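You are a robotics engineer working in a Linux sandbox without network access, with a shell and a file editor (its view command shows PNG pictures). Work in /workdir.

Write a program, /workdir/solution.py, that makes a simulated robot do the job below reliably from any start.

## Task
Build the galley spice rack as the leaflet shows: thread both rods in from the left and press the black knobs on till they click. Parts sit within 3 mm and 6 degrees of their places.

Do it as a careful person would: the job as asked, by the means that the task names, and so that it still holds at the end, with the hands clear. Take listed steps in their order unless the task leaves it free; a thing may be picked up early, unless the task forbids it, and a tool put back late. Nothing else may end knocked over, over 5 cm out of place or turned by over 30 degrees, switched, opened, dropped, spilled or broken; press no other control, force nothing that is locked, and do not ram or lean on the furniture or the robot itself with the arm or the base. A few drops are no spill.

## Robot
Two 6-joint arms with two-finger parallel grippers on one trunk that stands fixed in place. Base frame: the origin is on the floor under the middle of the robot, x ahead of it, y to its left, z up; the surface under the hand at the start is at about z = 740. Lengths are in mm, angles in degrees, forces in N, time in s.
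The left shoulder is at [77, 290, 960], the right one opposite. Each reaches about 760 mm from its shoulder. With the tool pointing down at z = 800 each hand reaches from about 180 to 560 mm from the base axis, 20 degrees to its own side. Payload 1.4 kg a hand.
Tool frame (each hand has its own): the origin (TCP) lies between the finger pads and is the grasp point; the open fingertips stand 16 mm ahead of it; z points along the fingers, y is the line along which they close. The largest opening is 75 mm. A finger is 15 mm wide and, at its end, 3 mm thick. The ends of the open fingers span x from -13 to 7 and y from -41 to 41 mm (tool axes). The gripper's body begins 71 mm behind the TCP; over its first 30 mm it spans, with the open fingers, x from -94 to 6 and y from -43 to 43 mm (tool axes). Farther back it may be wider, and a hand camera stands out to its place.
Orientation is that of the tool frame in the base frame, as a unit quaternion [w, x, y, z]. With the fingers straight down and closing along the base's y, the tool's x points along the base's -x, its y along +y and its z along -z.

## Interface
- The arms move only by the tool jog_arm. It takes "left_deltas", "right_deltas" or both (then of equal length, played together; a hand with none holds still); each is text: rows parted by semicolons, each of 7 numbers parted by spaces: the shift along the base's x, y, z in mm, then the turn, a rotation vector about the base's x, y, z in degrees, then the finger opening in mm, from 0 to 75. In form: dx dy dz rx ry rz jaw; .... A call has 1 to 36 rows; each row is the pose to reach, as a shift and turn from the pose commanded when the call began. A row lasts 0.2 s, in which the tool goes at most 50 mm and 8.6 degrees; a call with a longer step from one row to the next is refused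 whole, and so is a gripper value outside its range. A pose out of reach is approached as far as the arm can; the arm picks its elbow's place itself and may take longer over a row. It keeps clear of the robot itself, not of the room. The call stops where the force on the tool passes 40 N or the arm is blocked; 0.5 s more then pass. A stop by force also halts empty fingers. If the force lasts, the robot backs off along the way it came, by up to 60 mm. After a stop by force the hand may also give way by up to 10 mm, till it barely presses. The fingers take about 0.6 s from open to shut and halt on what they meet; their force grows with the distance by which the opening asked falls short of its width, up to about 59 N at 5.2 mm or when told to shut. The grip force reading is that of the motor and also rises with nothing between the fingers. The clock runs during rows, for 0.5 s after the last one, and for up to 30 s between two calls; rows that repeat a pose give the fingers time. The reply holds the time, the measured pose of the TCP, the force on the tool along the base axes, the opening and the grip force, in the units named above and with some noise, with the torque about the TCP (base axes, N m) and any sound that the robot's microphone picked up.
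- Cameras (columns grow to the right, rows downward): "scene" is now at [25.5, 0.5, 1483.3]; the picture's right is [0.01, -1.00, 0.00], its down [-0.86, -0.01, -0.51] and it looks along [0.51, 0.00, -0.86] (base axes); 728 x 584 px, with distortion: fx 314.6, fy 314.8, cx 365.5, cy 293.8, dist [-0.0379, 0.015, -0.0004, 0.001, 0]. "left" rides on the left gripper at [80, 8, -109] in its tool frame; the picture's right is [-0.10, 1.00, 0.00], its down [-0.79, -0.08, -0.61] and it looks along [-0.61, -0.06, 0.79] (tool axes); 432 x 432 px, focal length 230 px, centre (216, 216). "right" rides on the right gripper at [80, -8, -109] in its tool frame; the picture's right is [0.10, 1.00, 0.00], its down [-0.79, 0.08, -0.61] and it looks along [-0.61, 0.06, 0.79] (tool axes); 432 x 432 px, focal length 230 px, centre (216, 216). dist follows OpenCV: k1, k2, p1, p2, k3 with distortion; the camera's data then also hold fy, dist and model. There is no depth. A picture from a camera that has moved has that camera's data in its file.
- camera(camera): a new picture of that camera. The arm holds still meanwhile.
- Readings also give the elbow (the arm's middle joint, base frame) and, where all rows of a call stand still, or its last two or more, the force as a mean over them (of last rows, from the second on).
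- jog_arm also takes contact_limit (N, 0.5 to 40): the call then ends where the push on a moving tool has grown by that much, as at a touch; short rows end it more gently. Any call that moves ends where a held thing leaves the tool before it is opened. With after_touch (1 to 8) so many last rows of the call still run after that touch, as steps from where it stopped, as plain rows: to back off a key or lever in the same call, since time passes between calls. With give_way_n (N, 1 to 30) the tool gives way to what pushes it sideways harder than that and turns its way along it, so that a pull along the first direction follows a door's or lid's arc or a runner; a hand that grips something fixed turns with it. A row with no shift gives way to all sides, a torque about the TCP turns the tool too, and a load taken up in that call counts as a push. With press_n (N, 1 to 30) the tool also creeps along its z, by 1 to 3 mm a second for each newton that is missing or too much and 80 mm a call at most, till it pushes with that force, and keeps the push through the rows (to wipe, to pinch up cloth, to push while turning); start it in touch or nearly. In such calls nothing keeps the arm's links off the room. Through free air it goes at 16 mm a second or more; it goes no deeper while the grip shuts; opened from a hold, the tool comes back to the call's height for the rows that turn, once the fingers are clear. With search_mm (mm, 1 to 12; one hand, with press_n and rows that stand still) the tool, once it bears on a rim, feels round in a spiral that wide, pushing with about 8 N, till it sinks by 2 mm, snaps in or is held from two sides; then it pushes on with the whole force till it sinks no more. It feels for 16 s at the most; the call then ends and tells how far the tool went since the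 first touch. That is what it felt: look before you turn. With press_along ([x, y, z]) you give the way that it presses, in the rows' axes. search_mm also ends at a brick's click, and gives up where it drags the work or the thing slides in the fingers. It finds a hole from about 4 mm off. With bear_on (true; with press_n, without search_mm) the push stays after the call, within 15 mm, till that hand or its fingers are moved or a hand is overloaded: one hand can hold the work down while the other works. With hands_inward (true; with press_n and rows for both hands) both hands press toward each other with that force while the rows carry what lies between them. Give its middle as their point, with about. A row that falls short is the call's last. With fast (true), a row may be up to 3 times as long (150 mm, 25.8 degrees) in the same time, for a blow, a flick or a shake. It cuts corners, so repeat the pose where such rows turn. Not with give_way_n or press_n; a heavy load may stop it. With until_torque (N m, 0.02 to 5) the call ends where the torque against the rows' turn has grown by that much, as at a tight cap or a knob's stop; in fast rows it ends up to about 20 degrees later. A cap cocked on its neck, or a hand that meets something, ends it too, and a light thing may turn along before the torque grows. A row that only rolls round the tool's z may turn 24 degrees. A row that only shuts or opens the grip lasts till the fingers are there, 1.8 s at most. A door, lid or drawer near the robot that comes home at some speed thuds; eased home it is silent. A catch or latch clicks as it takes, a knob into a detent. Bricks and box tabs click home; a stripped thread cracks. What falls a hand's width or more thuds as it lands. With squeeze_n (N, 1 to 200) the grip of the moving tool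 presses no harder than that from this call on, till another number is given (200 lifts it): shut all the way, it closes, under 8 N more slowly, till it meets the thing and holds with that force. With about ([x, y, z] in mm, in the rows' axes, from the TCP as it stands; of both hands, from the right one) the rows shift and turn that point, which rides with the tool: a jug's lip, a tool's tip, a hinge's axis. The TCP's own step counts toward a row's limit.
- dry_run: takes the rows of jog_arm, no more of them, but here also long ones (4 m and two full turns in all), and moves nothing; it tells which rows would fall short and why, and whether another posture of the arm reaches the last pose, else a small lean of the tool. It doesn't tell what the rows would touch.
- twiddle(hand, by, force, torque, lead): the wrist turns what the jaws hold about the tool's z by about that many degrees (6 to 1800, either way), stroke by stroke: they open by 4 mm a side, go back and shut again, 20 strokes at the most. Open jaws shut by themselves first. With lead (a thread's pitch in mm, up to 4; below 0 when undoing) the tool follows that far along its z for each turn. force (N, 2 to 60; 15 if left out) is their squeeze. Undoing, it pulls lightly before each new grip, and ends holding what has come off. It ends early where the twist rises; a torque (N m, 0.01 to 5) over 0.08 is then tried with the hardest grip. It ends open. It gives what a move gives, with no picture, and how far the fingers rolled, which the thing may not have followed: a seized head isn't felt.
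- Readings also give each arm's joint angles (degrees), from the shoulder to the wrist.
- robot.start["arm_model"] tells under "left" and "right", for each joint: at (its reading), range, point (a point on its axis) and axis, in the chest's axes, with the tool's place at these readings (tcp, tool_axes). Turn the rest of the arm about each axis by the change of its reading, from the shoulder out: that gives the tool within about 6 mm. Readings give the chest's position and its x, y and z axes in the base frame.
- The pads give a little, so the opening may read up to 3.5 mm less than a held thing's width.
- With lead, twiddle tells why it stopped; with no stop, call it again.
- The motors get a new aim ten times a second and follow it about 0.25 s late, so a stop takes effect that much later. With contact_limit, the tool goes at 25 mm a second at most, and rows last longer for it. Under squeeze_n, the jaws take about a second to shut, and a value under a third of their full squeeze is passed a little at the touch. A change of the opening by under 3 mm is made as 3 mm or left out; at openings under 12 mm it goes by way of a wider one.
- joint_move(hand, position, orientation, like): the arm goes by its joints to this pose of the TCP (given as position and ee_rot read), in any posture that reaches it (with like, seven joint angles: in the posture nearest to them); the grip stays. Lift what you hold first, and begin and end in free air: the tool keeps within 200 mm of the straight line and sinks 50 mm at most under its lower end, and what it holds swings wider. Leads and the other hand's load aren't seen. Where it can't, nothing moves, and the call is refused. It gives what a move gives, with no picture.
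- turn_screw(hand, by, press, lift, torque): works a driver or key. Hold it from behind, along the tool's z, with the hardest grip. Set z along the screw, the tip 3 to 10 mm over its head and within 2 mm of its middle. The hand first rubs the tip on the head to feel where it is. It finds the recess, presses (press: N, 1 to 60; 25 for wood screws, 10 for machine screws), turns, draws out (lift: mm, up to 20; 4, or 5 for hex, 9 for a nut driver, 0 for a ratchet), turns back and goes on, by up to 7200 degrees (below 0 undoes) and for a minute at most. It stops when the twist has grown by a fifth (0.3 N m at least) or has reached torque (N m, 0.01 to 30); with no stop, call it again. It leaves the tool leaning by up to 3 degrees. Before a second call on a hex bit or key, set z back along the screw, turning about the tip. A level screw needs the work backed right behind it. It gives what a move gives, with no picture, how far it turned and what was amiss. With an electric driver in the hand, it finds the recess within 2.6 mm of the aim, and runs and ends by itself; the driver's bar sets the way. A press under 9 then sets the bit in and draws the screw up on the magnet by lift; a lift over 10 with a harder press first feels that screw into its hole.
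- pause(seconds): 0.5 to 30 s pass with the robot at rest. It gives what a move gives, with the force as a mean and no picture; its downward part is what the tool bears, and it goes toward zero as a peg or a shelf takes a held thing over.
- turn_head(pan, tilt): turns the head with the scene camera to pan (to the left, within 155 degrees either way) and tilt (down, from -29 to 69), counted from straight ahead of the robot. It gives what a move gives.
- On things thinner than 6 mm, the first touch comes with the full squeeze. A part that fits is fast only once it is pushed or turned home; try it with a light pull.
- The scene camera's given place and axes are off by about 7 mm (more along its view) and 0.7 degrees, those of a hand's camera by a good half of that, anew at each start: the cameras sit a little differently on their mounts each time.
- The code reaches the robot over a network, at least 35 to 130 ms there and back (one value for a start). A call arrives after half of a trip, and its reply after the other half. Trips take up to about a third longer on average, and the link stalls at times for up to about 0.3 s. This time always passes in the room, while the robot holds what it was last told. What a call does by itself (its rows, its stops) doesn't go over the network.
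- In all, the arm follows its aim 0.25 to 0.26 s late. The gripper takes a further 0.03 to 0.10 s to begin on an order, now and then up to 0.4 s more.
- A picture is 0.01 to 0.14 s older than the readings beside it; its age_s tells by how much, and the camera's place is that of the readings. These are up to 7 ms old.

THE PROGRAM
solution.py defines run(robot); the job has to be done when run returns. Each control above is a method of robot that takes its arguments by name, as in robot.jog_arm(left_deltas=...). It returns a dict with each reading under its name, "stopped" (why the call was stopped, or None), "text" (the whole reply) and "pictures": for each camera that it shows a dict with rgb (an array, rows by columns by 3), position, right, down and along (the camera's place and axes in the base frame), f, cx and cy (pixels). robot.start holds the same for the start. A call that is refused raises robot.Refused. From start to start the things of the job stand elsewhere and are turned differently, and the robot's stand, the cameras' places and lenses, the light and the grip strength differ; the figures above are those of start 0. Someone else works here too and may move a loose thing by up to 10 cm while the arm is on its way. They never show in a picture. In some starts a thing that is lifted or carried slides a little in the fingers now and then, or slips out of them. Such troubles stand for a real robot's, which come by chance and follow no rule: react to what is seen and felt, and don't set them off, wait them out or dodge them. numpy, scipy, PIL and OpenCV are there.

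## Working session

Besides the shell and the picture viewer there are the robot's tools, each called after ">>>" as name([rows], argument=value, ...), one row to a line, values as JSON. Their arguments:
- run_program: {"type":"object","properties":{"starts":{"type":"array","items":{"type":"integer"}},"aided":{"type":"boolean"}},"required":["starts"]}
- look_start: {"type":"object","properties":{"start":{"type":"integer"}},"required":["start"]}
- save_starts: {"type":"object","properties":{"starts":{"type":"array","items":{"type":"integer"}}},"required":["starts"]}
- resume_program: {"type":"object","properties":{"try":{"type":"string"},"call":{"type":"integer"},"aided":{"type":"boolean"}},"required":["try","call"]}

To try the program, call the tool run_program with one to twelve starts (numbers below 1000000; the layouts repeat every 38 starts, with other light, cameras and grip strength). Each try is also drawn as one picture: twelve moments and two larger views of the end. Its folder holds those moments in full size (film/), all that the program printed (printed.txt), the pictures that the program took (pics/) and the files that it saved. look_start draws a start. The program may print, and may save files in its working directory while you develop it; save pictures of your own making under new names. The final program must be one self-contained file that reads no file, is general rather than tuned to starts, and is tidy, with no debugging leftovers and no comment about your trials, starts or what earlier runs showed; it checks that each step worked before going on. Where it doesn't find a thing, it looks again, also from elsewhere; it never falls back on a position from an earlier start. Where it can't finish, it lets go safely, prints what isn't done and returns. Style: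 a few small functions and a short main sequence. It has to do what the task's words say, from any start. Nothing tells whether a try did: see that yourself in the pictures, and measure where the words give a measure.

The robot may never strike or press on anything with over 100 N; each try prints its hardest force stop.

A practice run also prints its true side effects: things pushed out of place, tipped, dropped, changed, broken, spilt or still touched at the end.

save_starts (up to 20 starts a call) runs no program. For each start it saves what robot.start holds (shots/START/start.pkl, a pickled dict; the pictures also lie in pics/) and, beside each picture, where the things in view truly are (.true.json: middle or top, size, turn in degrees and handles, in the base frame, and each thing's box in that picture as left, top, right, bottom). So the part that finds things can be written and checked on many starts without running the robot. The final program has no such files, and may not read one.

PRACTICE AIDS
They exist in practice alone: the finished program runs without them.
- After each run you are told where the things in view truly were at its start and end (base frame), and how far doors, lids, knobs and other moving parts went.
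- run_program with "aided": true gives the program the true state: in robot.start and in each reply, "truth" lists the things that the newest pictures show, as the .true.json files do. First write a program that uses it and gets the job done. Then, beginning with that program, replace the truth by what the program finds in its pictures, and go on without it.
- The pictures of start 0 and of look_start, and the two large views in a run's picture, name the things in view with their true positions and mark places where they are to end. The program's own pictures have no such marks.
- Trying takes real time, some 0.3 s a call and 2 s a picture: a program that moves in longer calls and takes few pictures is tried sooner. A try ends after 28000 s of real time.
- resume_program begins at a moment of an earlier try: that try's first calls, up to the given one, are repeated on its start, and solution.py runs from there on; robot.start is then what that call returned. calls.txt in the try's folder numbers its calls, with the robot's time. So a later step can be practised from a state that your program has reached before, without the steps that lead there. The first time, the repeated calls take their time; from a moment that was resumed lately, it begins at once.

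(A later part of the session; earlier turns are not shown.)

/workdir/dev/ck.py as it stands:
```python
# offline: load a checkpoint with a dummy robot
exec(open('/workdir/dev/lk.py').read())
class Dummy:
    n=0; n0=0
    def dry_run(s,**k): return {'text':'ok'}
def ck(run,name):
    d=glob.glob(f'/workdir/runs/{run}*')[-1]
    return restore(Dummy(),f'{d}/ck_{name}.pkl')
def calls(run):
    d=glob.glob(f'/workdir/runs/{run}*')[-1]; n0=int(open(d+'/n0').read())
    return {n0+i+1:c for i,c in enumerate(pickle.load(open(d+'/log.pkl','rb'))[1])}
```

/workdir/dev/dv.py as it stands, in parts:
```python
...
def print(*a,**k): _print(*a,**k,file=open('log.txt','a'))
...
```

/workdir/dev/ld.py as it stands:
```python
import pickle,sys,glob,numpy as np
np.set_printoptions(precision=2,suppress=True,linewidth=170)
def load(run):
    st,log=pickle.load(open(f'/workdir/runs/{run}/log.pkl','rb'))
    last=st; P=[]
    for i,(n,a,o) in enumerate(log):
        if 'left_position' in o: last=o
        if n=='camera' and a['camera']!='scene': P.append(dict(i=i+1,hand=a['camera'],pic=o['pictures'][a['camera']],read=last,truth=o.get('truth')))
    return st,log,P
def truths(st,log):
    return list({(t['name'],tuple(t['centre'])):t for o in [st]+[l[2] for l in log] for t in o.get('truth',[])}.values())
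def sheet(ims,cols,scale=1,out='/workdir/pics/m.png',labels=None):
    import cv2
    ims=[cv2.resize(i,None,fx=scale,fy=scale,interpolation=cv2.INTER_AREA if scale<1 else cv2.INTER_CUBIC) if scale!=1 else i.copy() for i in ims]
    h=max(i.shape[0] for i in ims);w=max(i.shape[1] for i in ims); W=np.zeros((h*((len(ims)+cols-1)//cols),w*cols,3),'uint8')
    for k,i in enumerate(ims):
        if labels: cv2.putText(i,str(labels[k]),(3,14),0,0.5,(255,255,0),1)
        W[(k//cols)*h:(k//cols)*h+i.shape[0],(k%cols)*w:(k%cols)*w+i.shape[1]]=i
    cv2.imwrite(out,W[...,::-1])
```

View /workdir/pics/m.png

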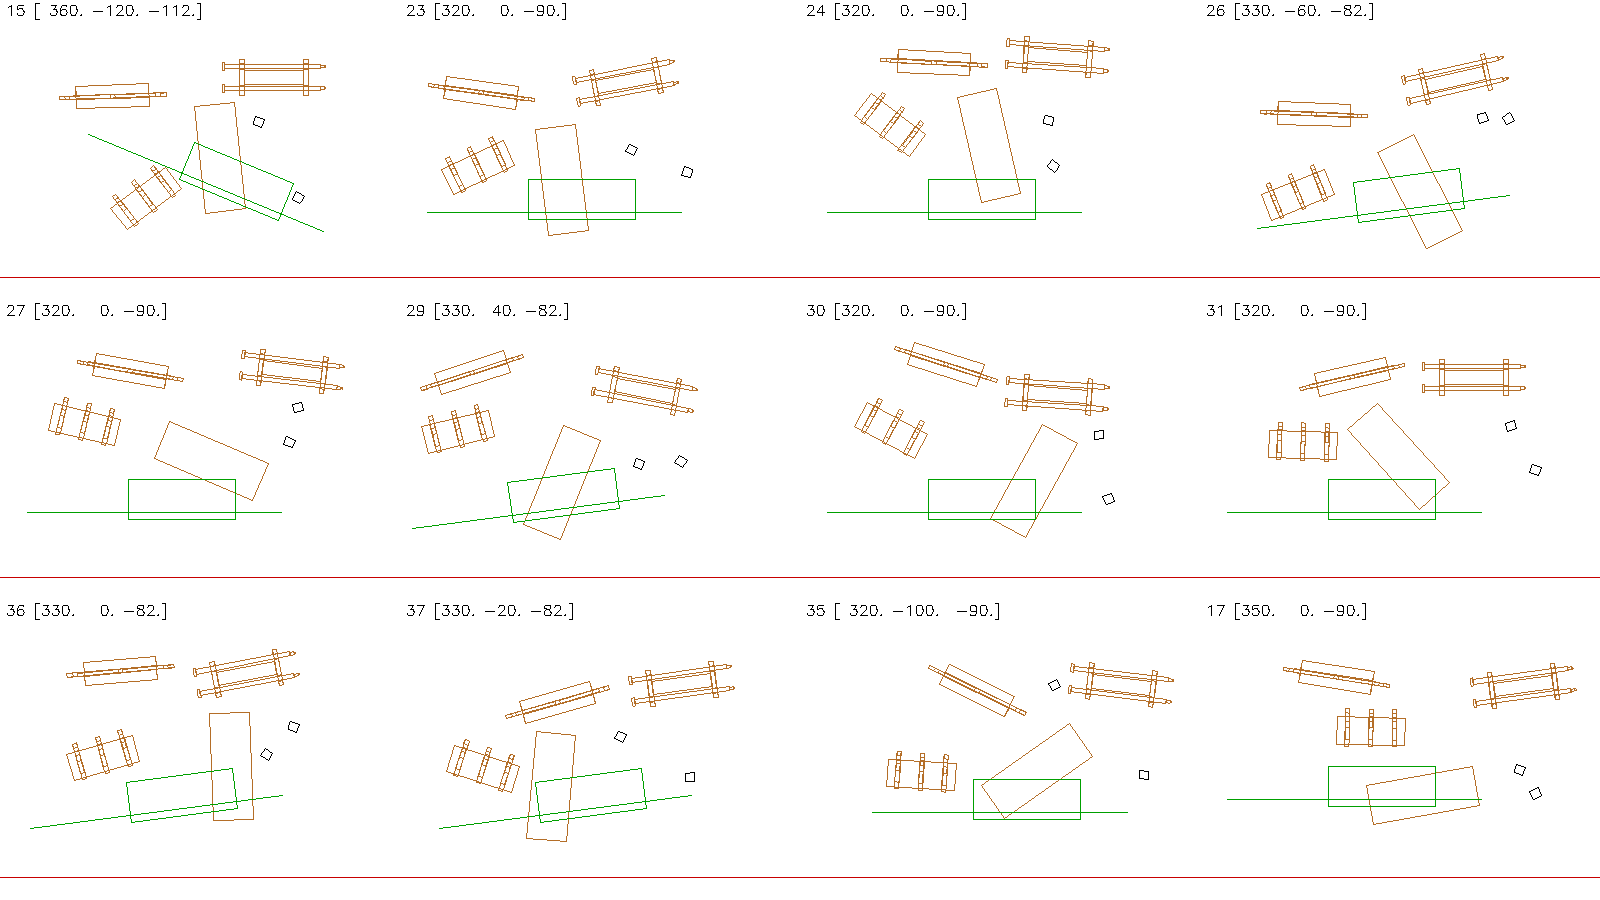

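```bash
cd /workdir && grep -n -B3 -A14 "STOP 183" runs/069_start53/log.txt | cut -c1-260; ls runs/069_start53/ov/*.jpg | sed 's/.*\///' | tr '\n' ' ' | cut -c200-700; cat dev/ov.py
```

```text
17-[seated [-0.04  0.09  0.11  0.06 -0.09 -0.51]]
18-== 1 at call 169 t=383.4 cpu=49
19-[take upright left 27.74 [   0.     -6.     72.   -122.05 -122.05  -10.68]]
20:   STOP 183 jog_arm stopped in row 6 (left hand): the held thing left the tool; the commanded pose is now the measured one
21-!! 2 @183: the upright is not where it was
22-== 2x0 at call 183 t=413.1 cpu=52
23-    search upright[((0.26), (0.32), 41), ((0.15), (0.19), 32), ((0.22), (0.27), 49), ((0.25), (0.29), 58)]
24-    search upright[((0.45), (0.66), 22), ((0.45), (0.63), 24), ((0.13), (0.18), 27), ((0.13), (0.17), 28)]
25-    search upright[((0.26), (0.3), 62), ((0.28), (0.33), 58), ((0.11), (0.13), 82), ((0.45), (0.81), 12)]
26-[take upright right 28.99 [   0.     -6.     72.   -124.72  124.72    5.45]]
27-[doubt 1.05]
28-[doubt 0.56] [at [-0.6  2.5 14.9] [ 5.5  7.  -0. ]] [at [ 0.4 -1.8 12.2] [4.1 3.2 0.3]] [at [ 0.2 -2.6  9.5] [3.8 3.1 0.2]] [at [ 0.3 -2.3 -0.4] [0.1 0.2 0.1]]
29-[seated [-0.23  0.13  0.09  0.14  0.1  -0.29]]
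30-== 2 at call 243 t=573.9 cpu=66
31-[take upright left 33.28 [   0.     -6.     72.    124.72 -124.72    5.45]]
32-!! 3 @248: the upright is not where it was
33-== 3x0 at call 248 t=583.8 cpu=67
34-    search upright[((0.25), (0.32), 38), ((0.23), (0.3), 31), ((0.26), (0.33), 38), ((0.17), (0.27), 16)]
 107.jpg 111.jpg 124.jpg 128.jpg 130.jpg 138.jpg 141.jpg 149.jpg 153.jpg 168.jpg 169.jpg 174.jpg 176.jpg 188.jpg 192.jpg 196.jpg 199.jpg 202.jpg 207.jpg 210.jpg 227.jpg 230.jpg 242.jpg 243.jpg 248.jpg 253.jpg 257.jpg 261.jpg 264.jpg 267.jpg 270.jpg 273.jpg 276.jpg 278.jpg 287.jpg 291.jpg 304.jpg 310.jpg 313.jpg 327.jpg 331.jpg 334.jpg 337.jpg 347.jpg 350.jpg 369.jpg 372.jpg 375.jpg 388.jpg 391.jpg 394.jpg 397.jpg 402.jpg 409.jpg 411.jpg 417.jpg 421.jpg 423.jpg 429.jpg 435.jpg 442.jpg 446.jpg 458.
import sys,glob; sys.path.insert(0,'/workdir/dev')
from ld import *
import cv2
run=sorted(glob.glob(f'/workdir/runs/{sys.argv[1]}*'))[-1]; sc=float(sys.argv[2]); I=sys.argv[3:]
ims=[]
for i in I:
    raw=i.endswith('r'); n=int(i.rstrip('r'))
    if raw:
        st,log=pickle.load(open(run+'/log.pkl','rb')); n0=int(open(run+'/n0').read()) if glob.glob(run+'/n0') else 0
        ims.append(cv2.resize(list(log[n-1-n0][2]['pictures'].values())[0]['rgb'],None,fx=2,fy=2,interpolation=cv2.INTER_CUBIC)[:620])
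    else: ims.append(cv2.imread(f'{run}/ov/{n:03d}.jpg')[:620,:,::-1])
sheet(ims,2 if sc>.7 else 3,sc,labels=I)
```

```bash
cd /workdir && python3 dev/ov.py 069_start53 0.55 176r 188 192 196 202 248 253 261 264; sed -n 34,42p runs/069_start53/log.txt | cut -c1-200; python3 - <<'E'
exec(open('/workdir/dev/ck.py').read())
c=calls('069_start53')
for i in (176,181,182,183,188,248,253):
    n,k,o=c[i]; print(i,n,o['left_position'],o['left_gripper_width'],[(t['centre'],t['yaw'],t['tilt']) for t in o.get('truth',[]) if 'rack upright' in t['name']], [l for l in o['text'].split('\n') if 'heard' in l])
E
```

```text
    search upright[((0.25), (0.32), 38), ((0.23), (0.3), 31), ((0.26), (0.33), 38), ((0.17), (0.27), 16)]
    search upright[((0.29), (0.46), 17), ((0.27), (0.44), 15), ((0.25), (0.41), 16), ((0.27), (0.44), 16)]
    search upright[((0.28), (0.36), 32), ((0.29), (0.37), 36), ((0.41), (0.53), 34), ((0.37), (0.48), 34)]
[take upright left 33.47 [   0.     -6.     72.   -127.28  127.28    0.  ]]
[doubt 0.95]
[doubt 0.55] [at [-0.7  0.9 12.1] [ 5.1 -7.   0.1]] [at [-1.5 -1.4 10.8] [ 3.4 -3.5  0.2]] [at [-1.1 -0.3 -0.3] [ 0. -0. -0.]]
[seated [-0.12  0.11 -0.28  0.01 -0.23 -0.21]]
== 3 at call 304 t=704.1 cpu=82
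[take back board left 27.15 [-70.   0.  74.   0. 165.   0.]]Traceback (most recent call last):
  File "<stdin>", line 4, in <module>
KeyError: 'left_position'
```

View /workdir/pics/m.png

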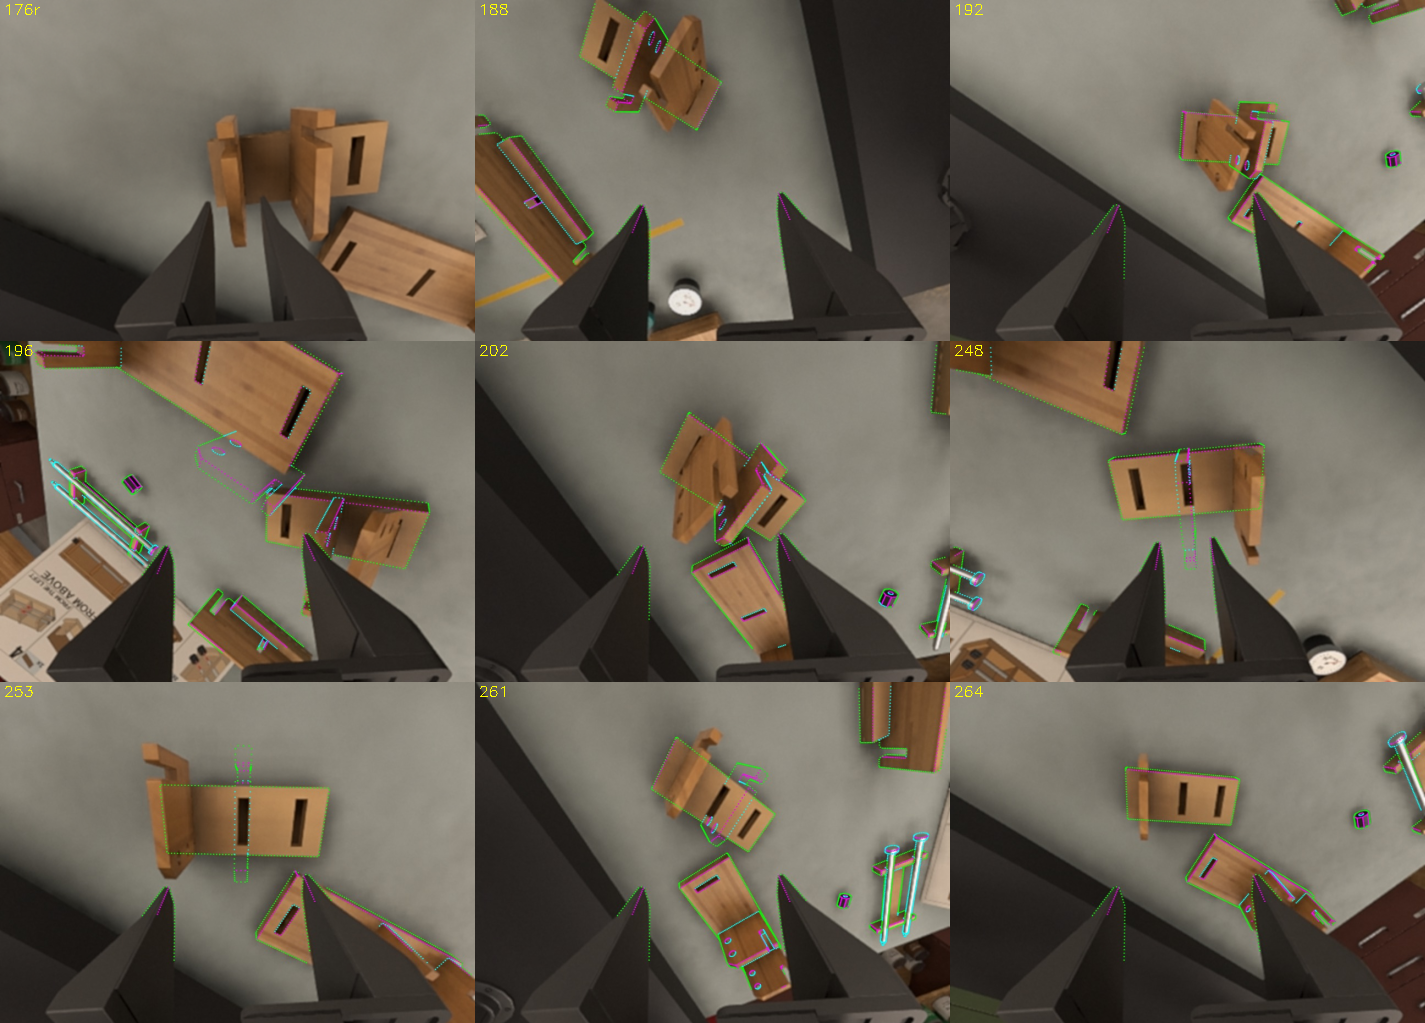

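```bash
cd /workdir && cat > dev/q3.py <<'E'
exec(open('/workdir/dev/ck.py').read())
for run,rng,name in (('069_start53',range(176,190),'rack upright'),('069_start34',range(262,275),'rack back')):
    c=calls(run)
    for i in rng:
        n,k,o=c[i]
        print(i,n,o.get('t'),o.get('left_position'),o.get('left_gripper_width'),o.get('left_grip_force'),[v.count(';')+1 for v in k.values()] if n=='jog_arm' else '',[(t['centre'],t['tilt']) for t in o.get('truth',[]) if name in t['name']][:3], [l for l in o['text'].split('\n') if 'heard' in l],list(o.get('pictures',{})))
E
python3 dev/q3.py | cut -c1-260
```

```text
176 camera None None None None  [([298.0, 124.0, 797.0], 0), ([329.0, 83.0, 797.0], 0), ([315.0, -220.0, 792.0], 0)] [] ['left']
177 jog_arm 401.0 [297.1, 130.1, 852.4] 27.6 0.1 [7] [([298.0, 124.0, 797.0], 0), ([329.0, 83.0, 797.0], 0), ([315.0, -220.0, 792.0], 0)] [] []
178 jog_arm 402.6 [298.2, 128.1, 850.1] 27.6 0.1 [5] [([298.0, 124.0, 797.0], 0), ([329.0, 83.0, 797.0], 0), ([315.0, -220.0, 792.0], 0)] [] []
179 jog_arm 404.7 [297.7, 128.5, 832.9] 27.6 0.0 [7] [([298.0, 124.0, 797.0], 0), ([329.0, 83.0, 797.0], 0), ([315.0, -220.0, 792.0], 0)] [] []
180 jog_arm 406.2 [297.7, 128.5, 832.8] 8.3 51.4 [3] [([298.0, 124.0, 798.0], 1), ([329.0, 83.0, 797.0], 0), ([315.0, -220.0, 792.0], 0)] [] []
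181 jog_arm 409.8 [296.3, 131.4, 861.3] 8.3 50.5 [15] [([297.0, 127.0, 826.0], 1), ([329.0, 83.0, 797.0], 0), ([315.0, -220.0, 792.0], 0)] [] []
182 dry_run None None None None  [([297.0, 127.0, 826.0], 1), ([329.0, 83.0, 797.0], 0), ([315.0, -220.0, 792.0], 0)] [] []
183 jog_arm 413.1 [309.5, 146.1, 909.1] 0.0 39.4 [25] [([297.0, 109.0, 808.0], 22), ([329.0, 83.0, 797.0], 0), ([315.0, -220.0, 792.0], 0)] [] []
184 dry_run None None None None  [([297.0, 109.0, 808.0], 22), ([329.0, 83.0, 797.0], 0), ([315.0, -220.0, 792.0], 0)] [] []
185 jog_arm 420.7 [274.6, 191.6, 978.7] 0.0 39.3 [31] [([297.0, 109.0, 808.0], 22), ([329.0, 83.0, 797.0], 0), ([315.0, -220.0, 792.0], 0)] [] []
186 jog_arm 427.6 [299.0, 195.5, 986.6] 0.0 39.4 [31] [([297.0, 109.0, 808.0], 22), ([329.0, 83.0, 797.0], 0), ([315.0, -220.0, 792.0], 0)] [] []
187 jog_arm 429.2 [299.3, 195.5, 986.5] 74.9 0.1 [3] [([297.0, 109.0, 808.0], 22), ([329.0, 83.0, 797.0], 0), ([315.0, -220.0, 792.0], 0)] [] []
188 camera None None None None  [([297.0, 109.0, 808.0], 22), ([329.0, 83.0, 797.0], 0), ([315.0, -220.0, 792.0], 0)] [] ['left']
189 dry_run None None None None  [([297.0, 109.0, 808.0], 22), ([329.0, 83.0, 797.0], 0), ([315.0, -220.0, 792.0], 0)] [] []
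262 camera None None None None  [([621.0, 2.0, 788.0], 0)] [] ['left']
263 jog_arm 593.8 [611.0, 36.0, 857.9] 31.2 0.0 [10] [([621.0, 2.0, 788.0], 0)] [] []
264 camera None None None None  [([621.0, 2.0, 788.0], 0)] [] ['left']
265 jog_arm 597.2 [614.1, 35.9, 843.0] 31.2 0.1 [11] [([621.0, 2.0, 788.0], 0)] [] []
266 jog_arm 599.9 [612.1, 36.9, 840.3] 31.2 0.1 [11] [([621.0, 2.0, 788.0], 0)] [] []
267 jog_arm 602.7 [613.7, 36.5, 822.9] 31.2 0.0 [11] [([621.0, 2.0, 788.0], 0)] [] []
268 jog_arm 604.2 [612.8, 36.2, 822.8] 6.5 49.7 [3] [([625.0, 2.0, 789.0], 2)] [] []
269 jog_arm 607.9 [613.9, 36.8, 854.8] 0.0 37.4 [15] [([621.0, 9.0, 789.0], 0)] [] []
270 dry_run None None None None  [([621.0, 9.0, 789.0], 0)] [] []
271 jog_arm 614.3 [284.7, 376.3, 1019.3] 0.0 38.0 [27] [([621.0, 9.0, 789.0], 0)] [] []
272 dry_run None None None None  [([621.0, 9.0, 789.0], 0)] [] []
273 jog_arm 620.0 [284.2, 376.4, 1019.0] 0.0 37.7 [25] [([621.0, 9.0, 789.0], 0)] [] []
274 camera None None None None  [([621.0, 9.0, 789.0], 0)] [] ['right']
```

```bash
cd /workdir && grep -h "^!!" runs/06[789]*/log.txt | sed 's/.*: //' | sort | uniq -c | sort -rn; grep -c "snap on" runs/06[789]*/log.txt | grep -v ":0"; grep -h "press 5" runs/069_start1[2349]/log.txt runs/069_start60/log.txt | sed 's/.*\[press 5/[press 5/' | cut -c1-330 | head -12
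```

```text
     48 the left arm finds no clear way
     33 the knob doesn't snap on
     30 a pose is beyond the left arm's reach
     22 the upright doesn't go into its slot
     18 the back board is not where it was
     14 the upright can't be handed over
     13 the knob is not where it was
      8 the rod is not where it was
      8 the base was not found
      5 the base is not where it was
      4 the left arm was stopped on its way
      3 the upright is not where it was
      3 the rod misses a hole
      2 the back board misses its slots
      1 the right arm finds no clear way
      1 the back board doesn't go home
runs/067_start6/log.txt:4
runs/068_start21/log.txt:1
runs/069_start17/log.txt:15
runs/069_start35/log.txt:15
runs/069_start53/log.txt:1
[press 5 [ 0.2 -4.1 -0.4] [3.1 2.9 1.8]] [press 9 [1.2 0.6 1.3] [2.3 2.4 0.5]] [press 13 [1.9 1.3 1.8] [1.8 2.6 0.5]] [press 17 [2.4 1.5 2.1] [1.1 2.8 0.7]] [press 20 [3.1 1.  2.1] [0.8 2.7 0.6]] [press 23 [ 3.3 -0.7  1.7] [0.4 2.8 0.9]] [press 26 [3.8 1.3 2. ] [-0.3  2.3  1.4]] [press 0 [ 1.3  1.2 -0.6] [2.1 1.9 0.2]] [at [-22.
[press 5 [-1.2 -3.8  0.5] [2.3 0.6 1.7]] [press 9 [-0.6 -0.   1.7] [1.2 0.2 1.2]] [press 13 [0.  0.6 1.9] [-0.5 -0.1  1.3]] [press 0 [-1.   1.   1.5] [ 1.6 -0.2  0.2]] [at [-25.8   0.3   0.4] [-0.2 -0.2  0.2]]
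[press 5 [ 1.3  0.8 -0.4] [ 3.1 -0.7  2.3]] [press 9 [ 1.7 -1.8 -0.7] [ 1. -1.  1.]] [press 13 [ 2.4 -0.3 -0.6] [ 0.7 -1.2  0.8]] [press 17 [ 3.4 -0.1 -0.3] [-0.7 -1.9  1.2]] [press 20 [ 3.7 -0.5 -0.1] [-1.3 -2.3  1.1]] [press 23 [ 4.2 -0.3  0.2] [-2.3 -2.2  1.8]] [press 26 [4.7 0.3 0.2] [-3.4 -2.7  1.9]] [press 0 [ 0.9  1.8 -2.
[press 5 [2.1 0.9 0.2] [ 3.3 -1.9  2.8]] [press 9 [2.7 0.3 0.1] [ 1.4 -2.1  0.8]] [press 13 [3.  0.2 0.2] [ 0.9 -2.4  1.1]] [press 17 [ 3.2 -1.   0.2] [-0.2 -2.9  1.6]] [press 20 [3.8 0.  0.7] [-0.7 -3.   1.9]] [press 23 [4.1 0.  0.6] [-1.4 -2.9  2. ]] [press 26 [ 4.4 -0.3  0.5] [-2.9 -3.1  3. ]] [press 0 [ 2.   1.1 -0.6] [ 1.3 
[press 5 [-0.5 -1.6  1.5] [ 1.5 -0.1  2.6]] [press 9 [-0.  -1.5  1.6] [-0.  -0.   2.1]] [press 13 [ 0.7 -0.8  1.9] [-1.   0.1  1.8]] [press 17 [ 1.2 -0.6  2.3] [-2.   0.1  2.1]] [press 20 [ 1.4 -0.8  2.6] [-2.7  0.1  1.2]] [press 23 [ 1.7 -0.7  2.5] [-3.2  0.6  1.7]] [press 26 [ 2.2 -0.7  2.9] [-4.1  0.4  1.7]] [press 29 [ 2.6 -
[press 5 [ 0.9 -4.1  1.4] [ 2.  -1.   1.4]] [press 9 [ 1.5 -0.4  1.5] [ 0.4 -0.5  0.8]] [press 13 [ 1.9 -0.7  1.7] [-0.6 -0.2  1. ]] [press 17 [ 2.4 -0.7  1.8] [-1.6 -0.1  1.6]] [press 20 [ 2.8 -0.5  2. ] [-2.3  0.4  1.6]] [press 23 [ 2.9 -0.7  2.4] [-3.4  0.7  1.3]] [press 26 [ 3.  -0.8  2.3] [-4.6  0.8  1.7]] [press 0 [ 1.7 -0
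[press 5 [ 3.7 -2.   0.3] [ 3.7 -1.7  1.6]] [press 9 [ 4.7 -1.9  0.6] [ 2.4 -1.   0.9]] [press 13 [ 5.  -2.1  1. ] [ 1.4 -1.5  1. ]] [press 17 [ 5.4 -2.1  1.4] [ 0.7 -1.2  1.1]] [press 20 [ 5.8 -1.6  1.8] [-0.7 -1.1  1.6]] [press 0 [ 3.6  0.1 -1.3] [2.7 0.5 0.2]] [at [-21.   -0.9  -3.5] [-0.5  0.3 -0.4]]
[press 5 [3.1 1.4 1.9] [ 5.  -1.7  2.4]] [press 9 [4.  1.4 2.1] [ 2.8 -1.7  2.2]] [press 13 [4.3 0.7 2. ] [ 1.9 -2.   1.2]] [press 17 [4.4 0.6 1.8] [-0.2 -2.5  1.6]] [press 0 [3.1 1.2 1. ] [ 3.  -0.5  0.5]] [at [-23.    2.2  -3.2] [-0.3  0.3  0.2]]
[press 5 [ 1.8 -0.4  1.5] [ 3.2 -0.5  0.9]] [press 9 [2.9 2.5 2. ] [ 2.5 -0.2  0.5]] [press 13 [3.6 3.6 1.5] [2.  0.1 0.4]] [press 17 [4.6 2.9 2.5] [1.1 1.  0.4]] [press 0 [2.9 2.7 0.7] [ 3.1 -0.2  0.3]] [at [-20.4   3.8   2.3] [-0.2  0.2  0.1]]
[press 5 [ 1.3 -0.9  0.7] [2.9 1.8 1. ]] [press 9 [2.1 0.8 1. ] [2.1 2.  0.7]] [press 13 [2.5 0.4 0.7] [1.3 1.9 0.3]] [press 17 [2.9 0.2 0.7] [0.5 2.  0. ]] [press 20 [ 3.  -0.5  1.2] [0.1 2.3 0.4]] [press 23 [ 3.2 -0.1  1.4] [-1.1  1.7  0.5]] [press 0 [1.7 1.5 1.3] [ 1.5  0.9 -0.4]] [at [-21.6   1.5   1.9] [-0.   0.3 -0.4]]
```

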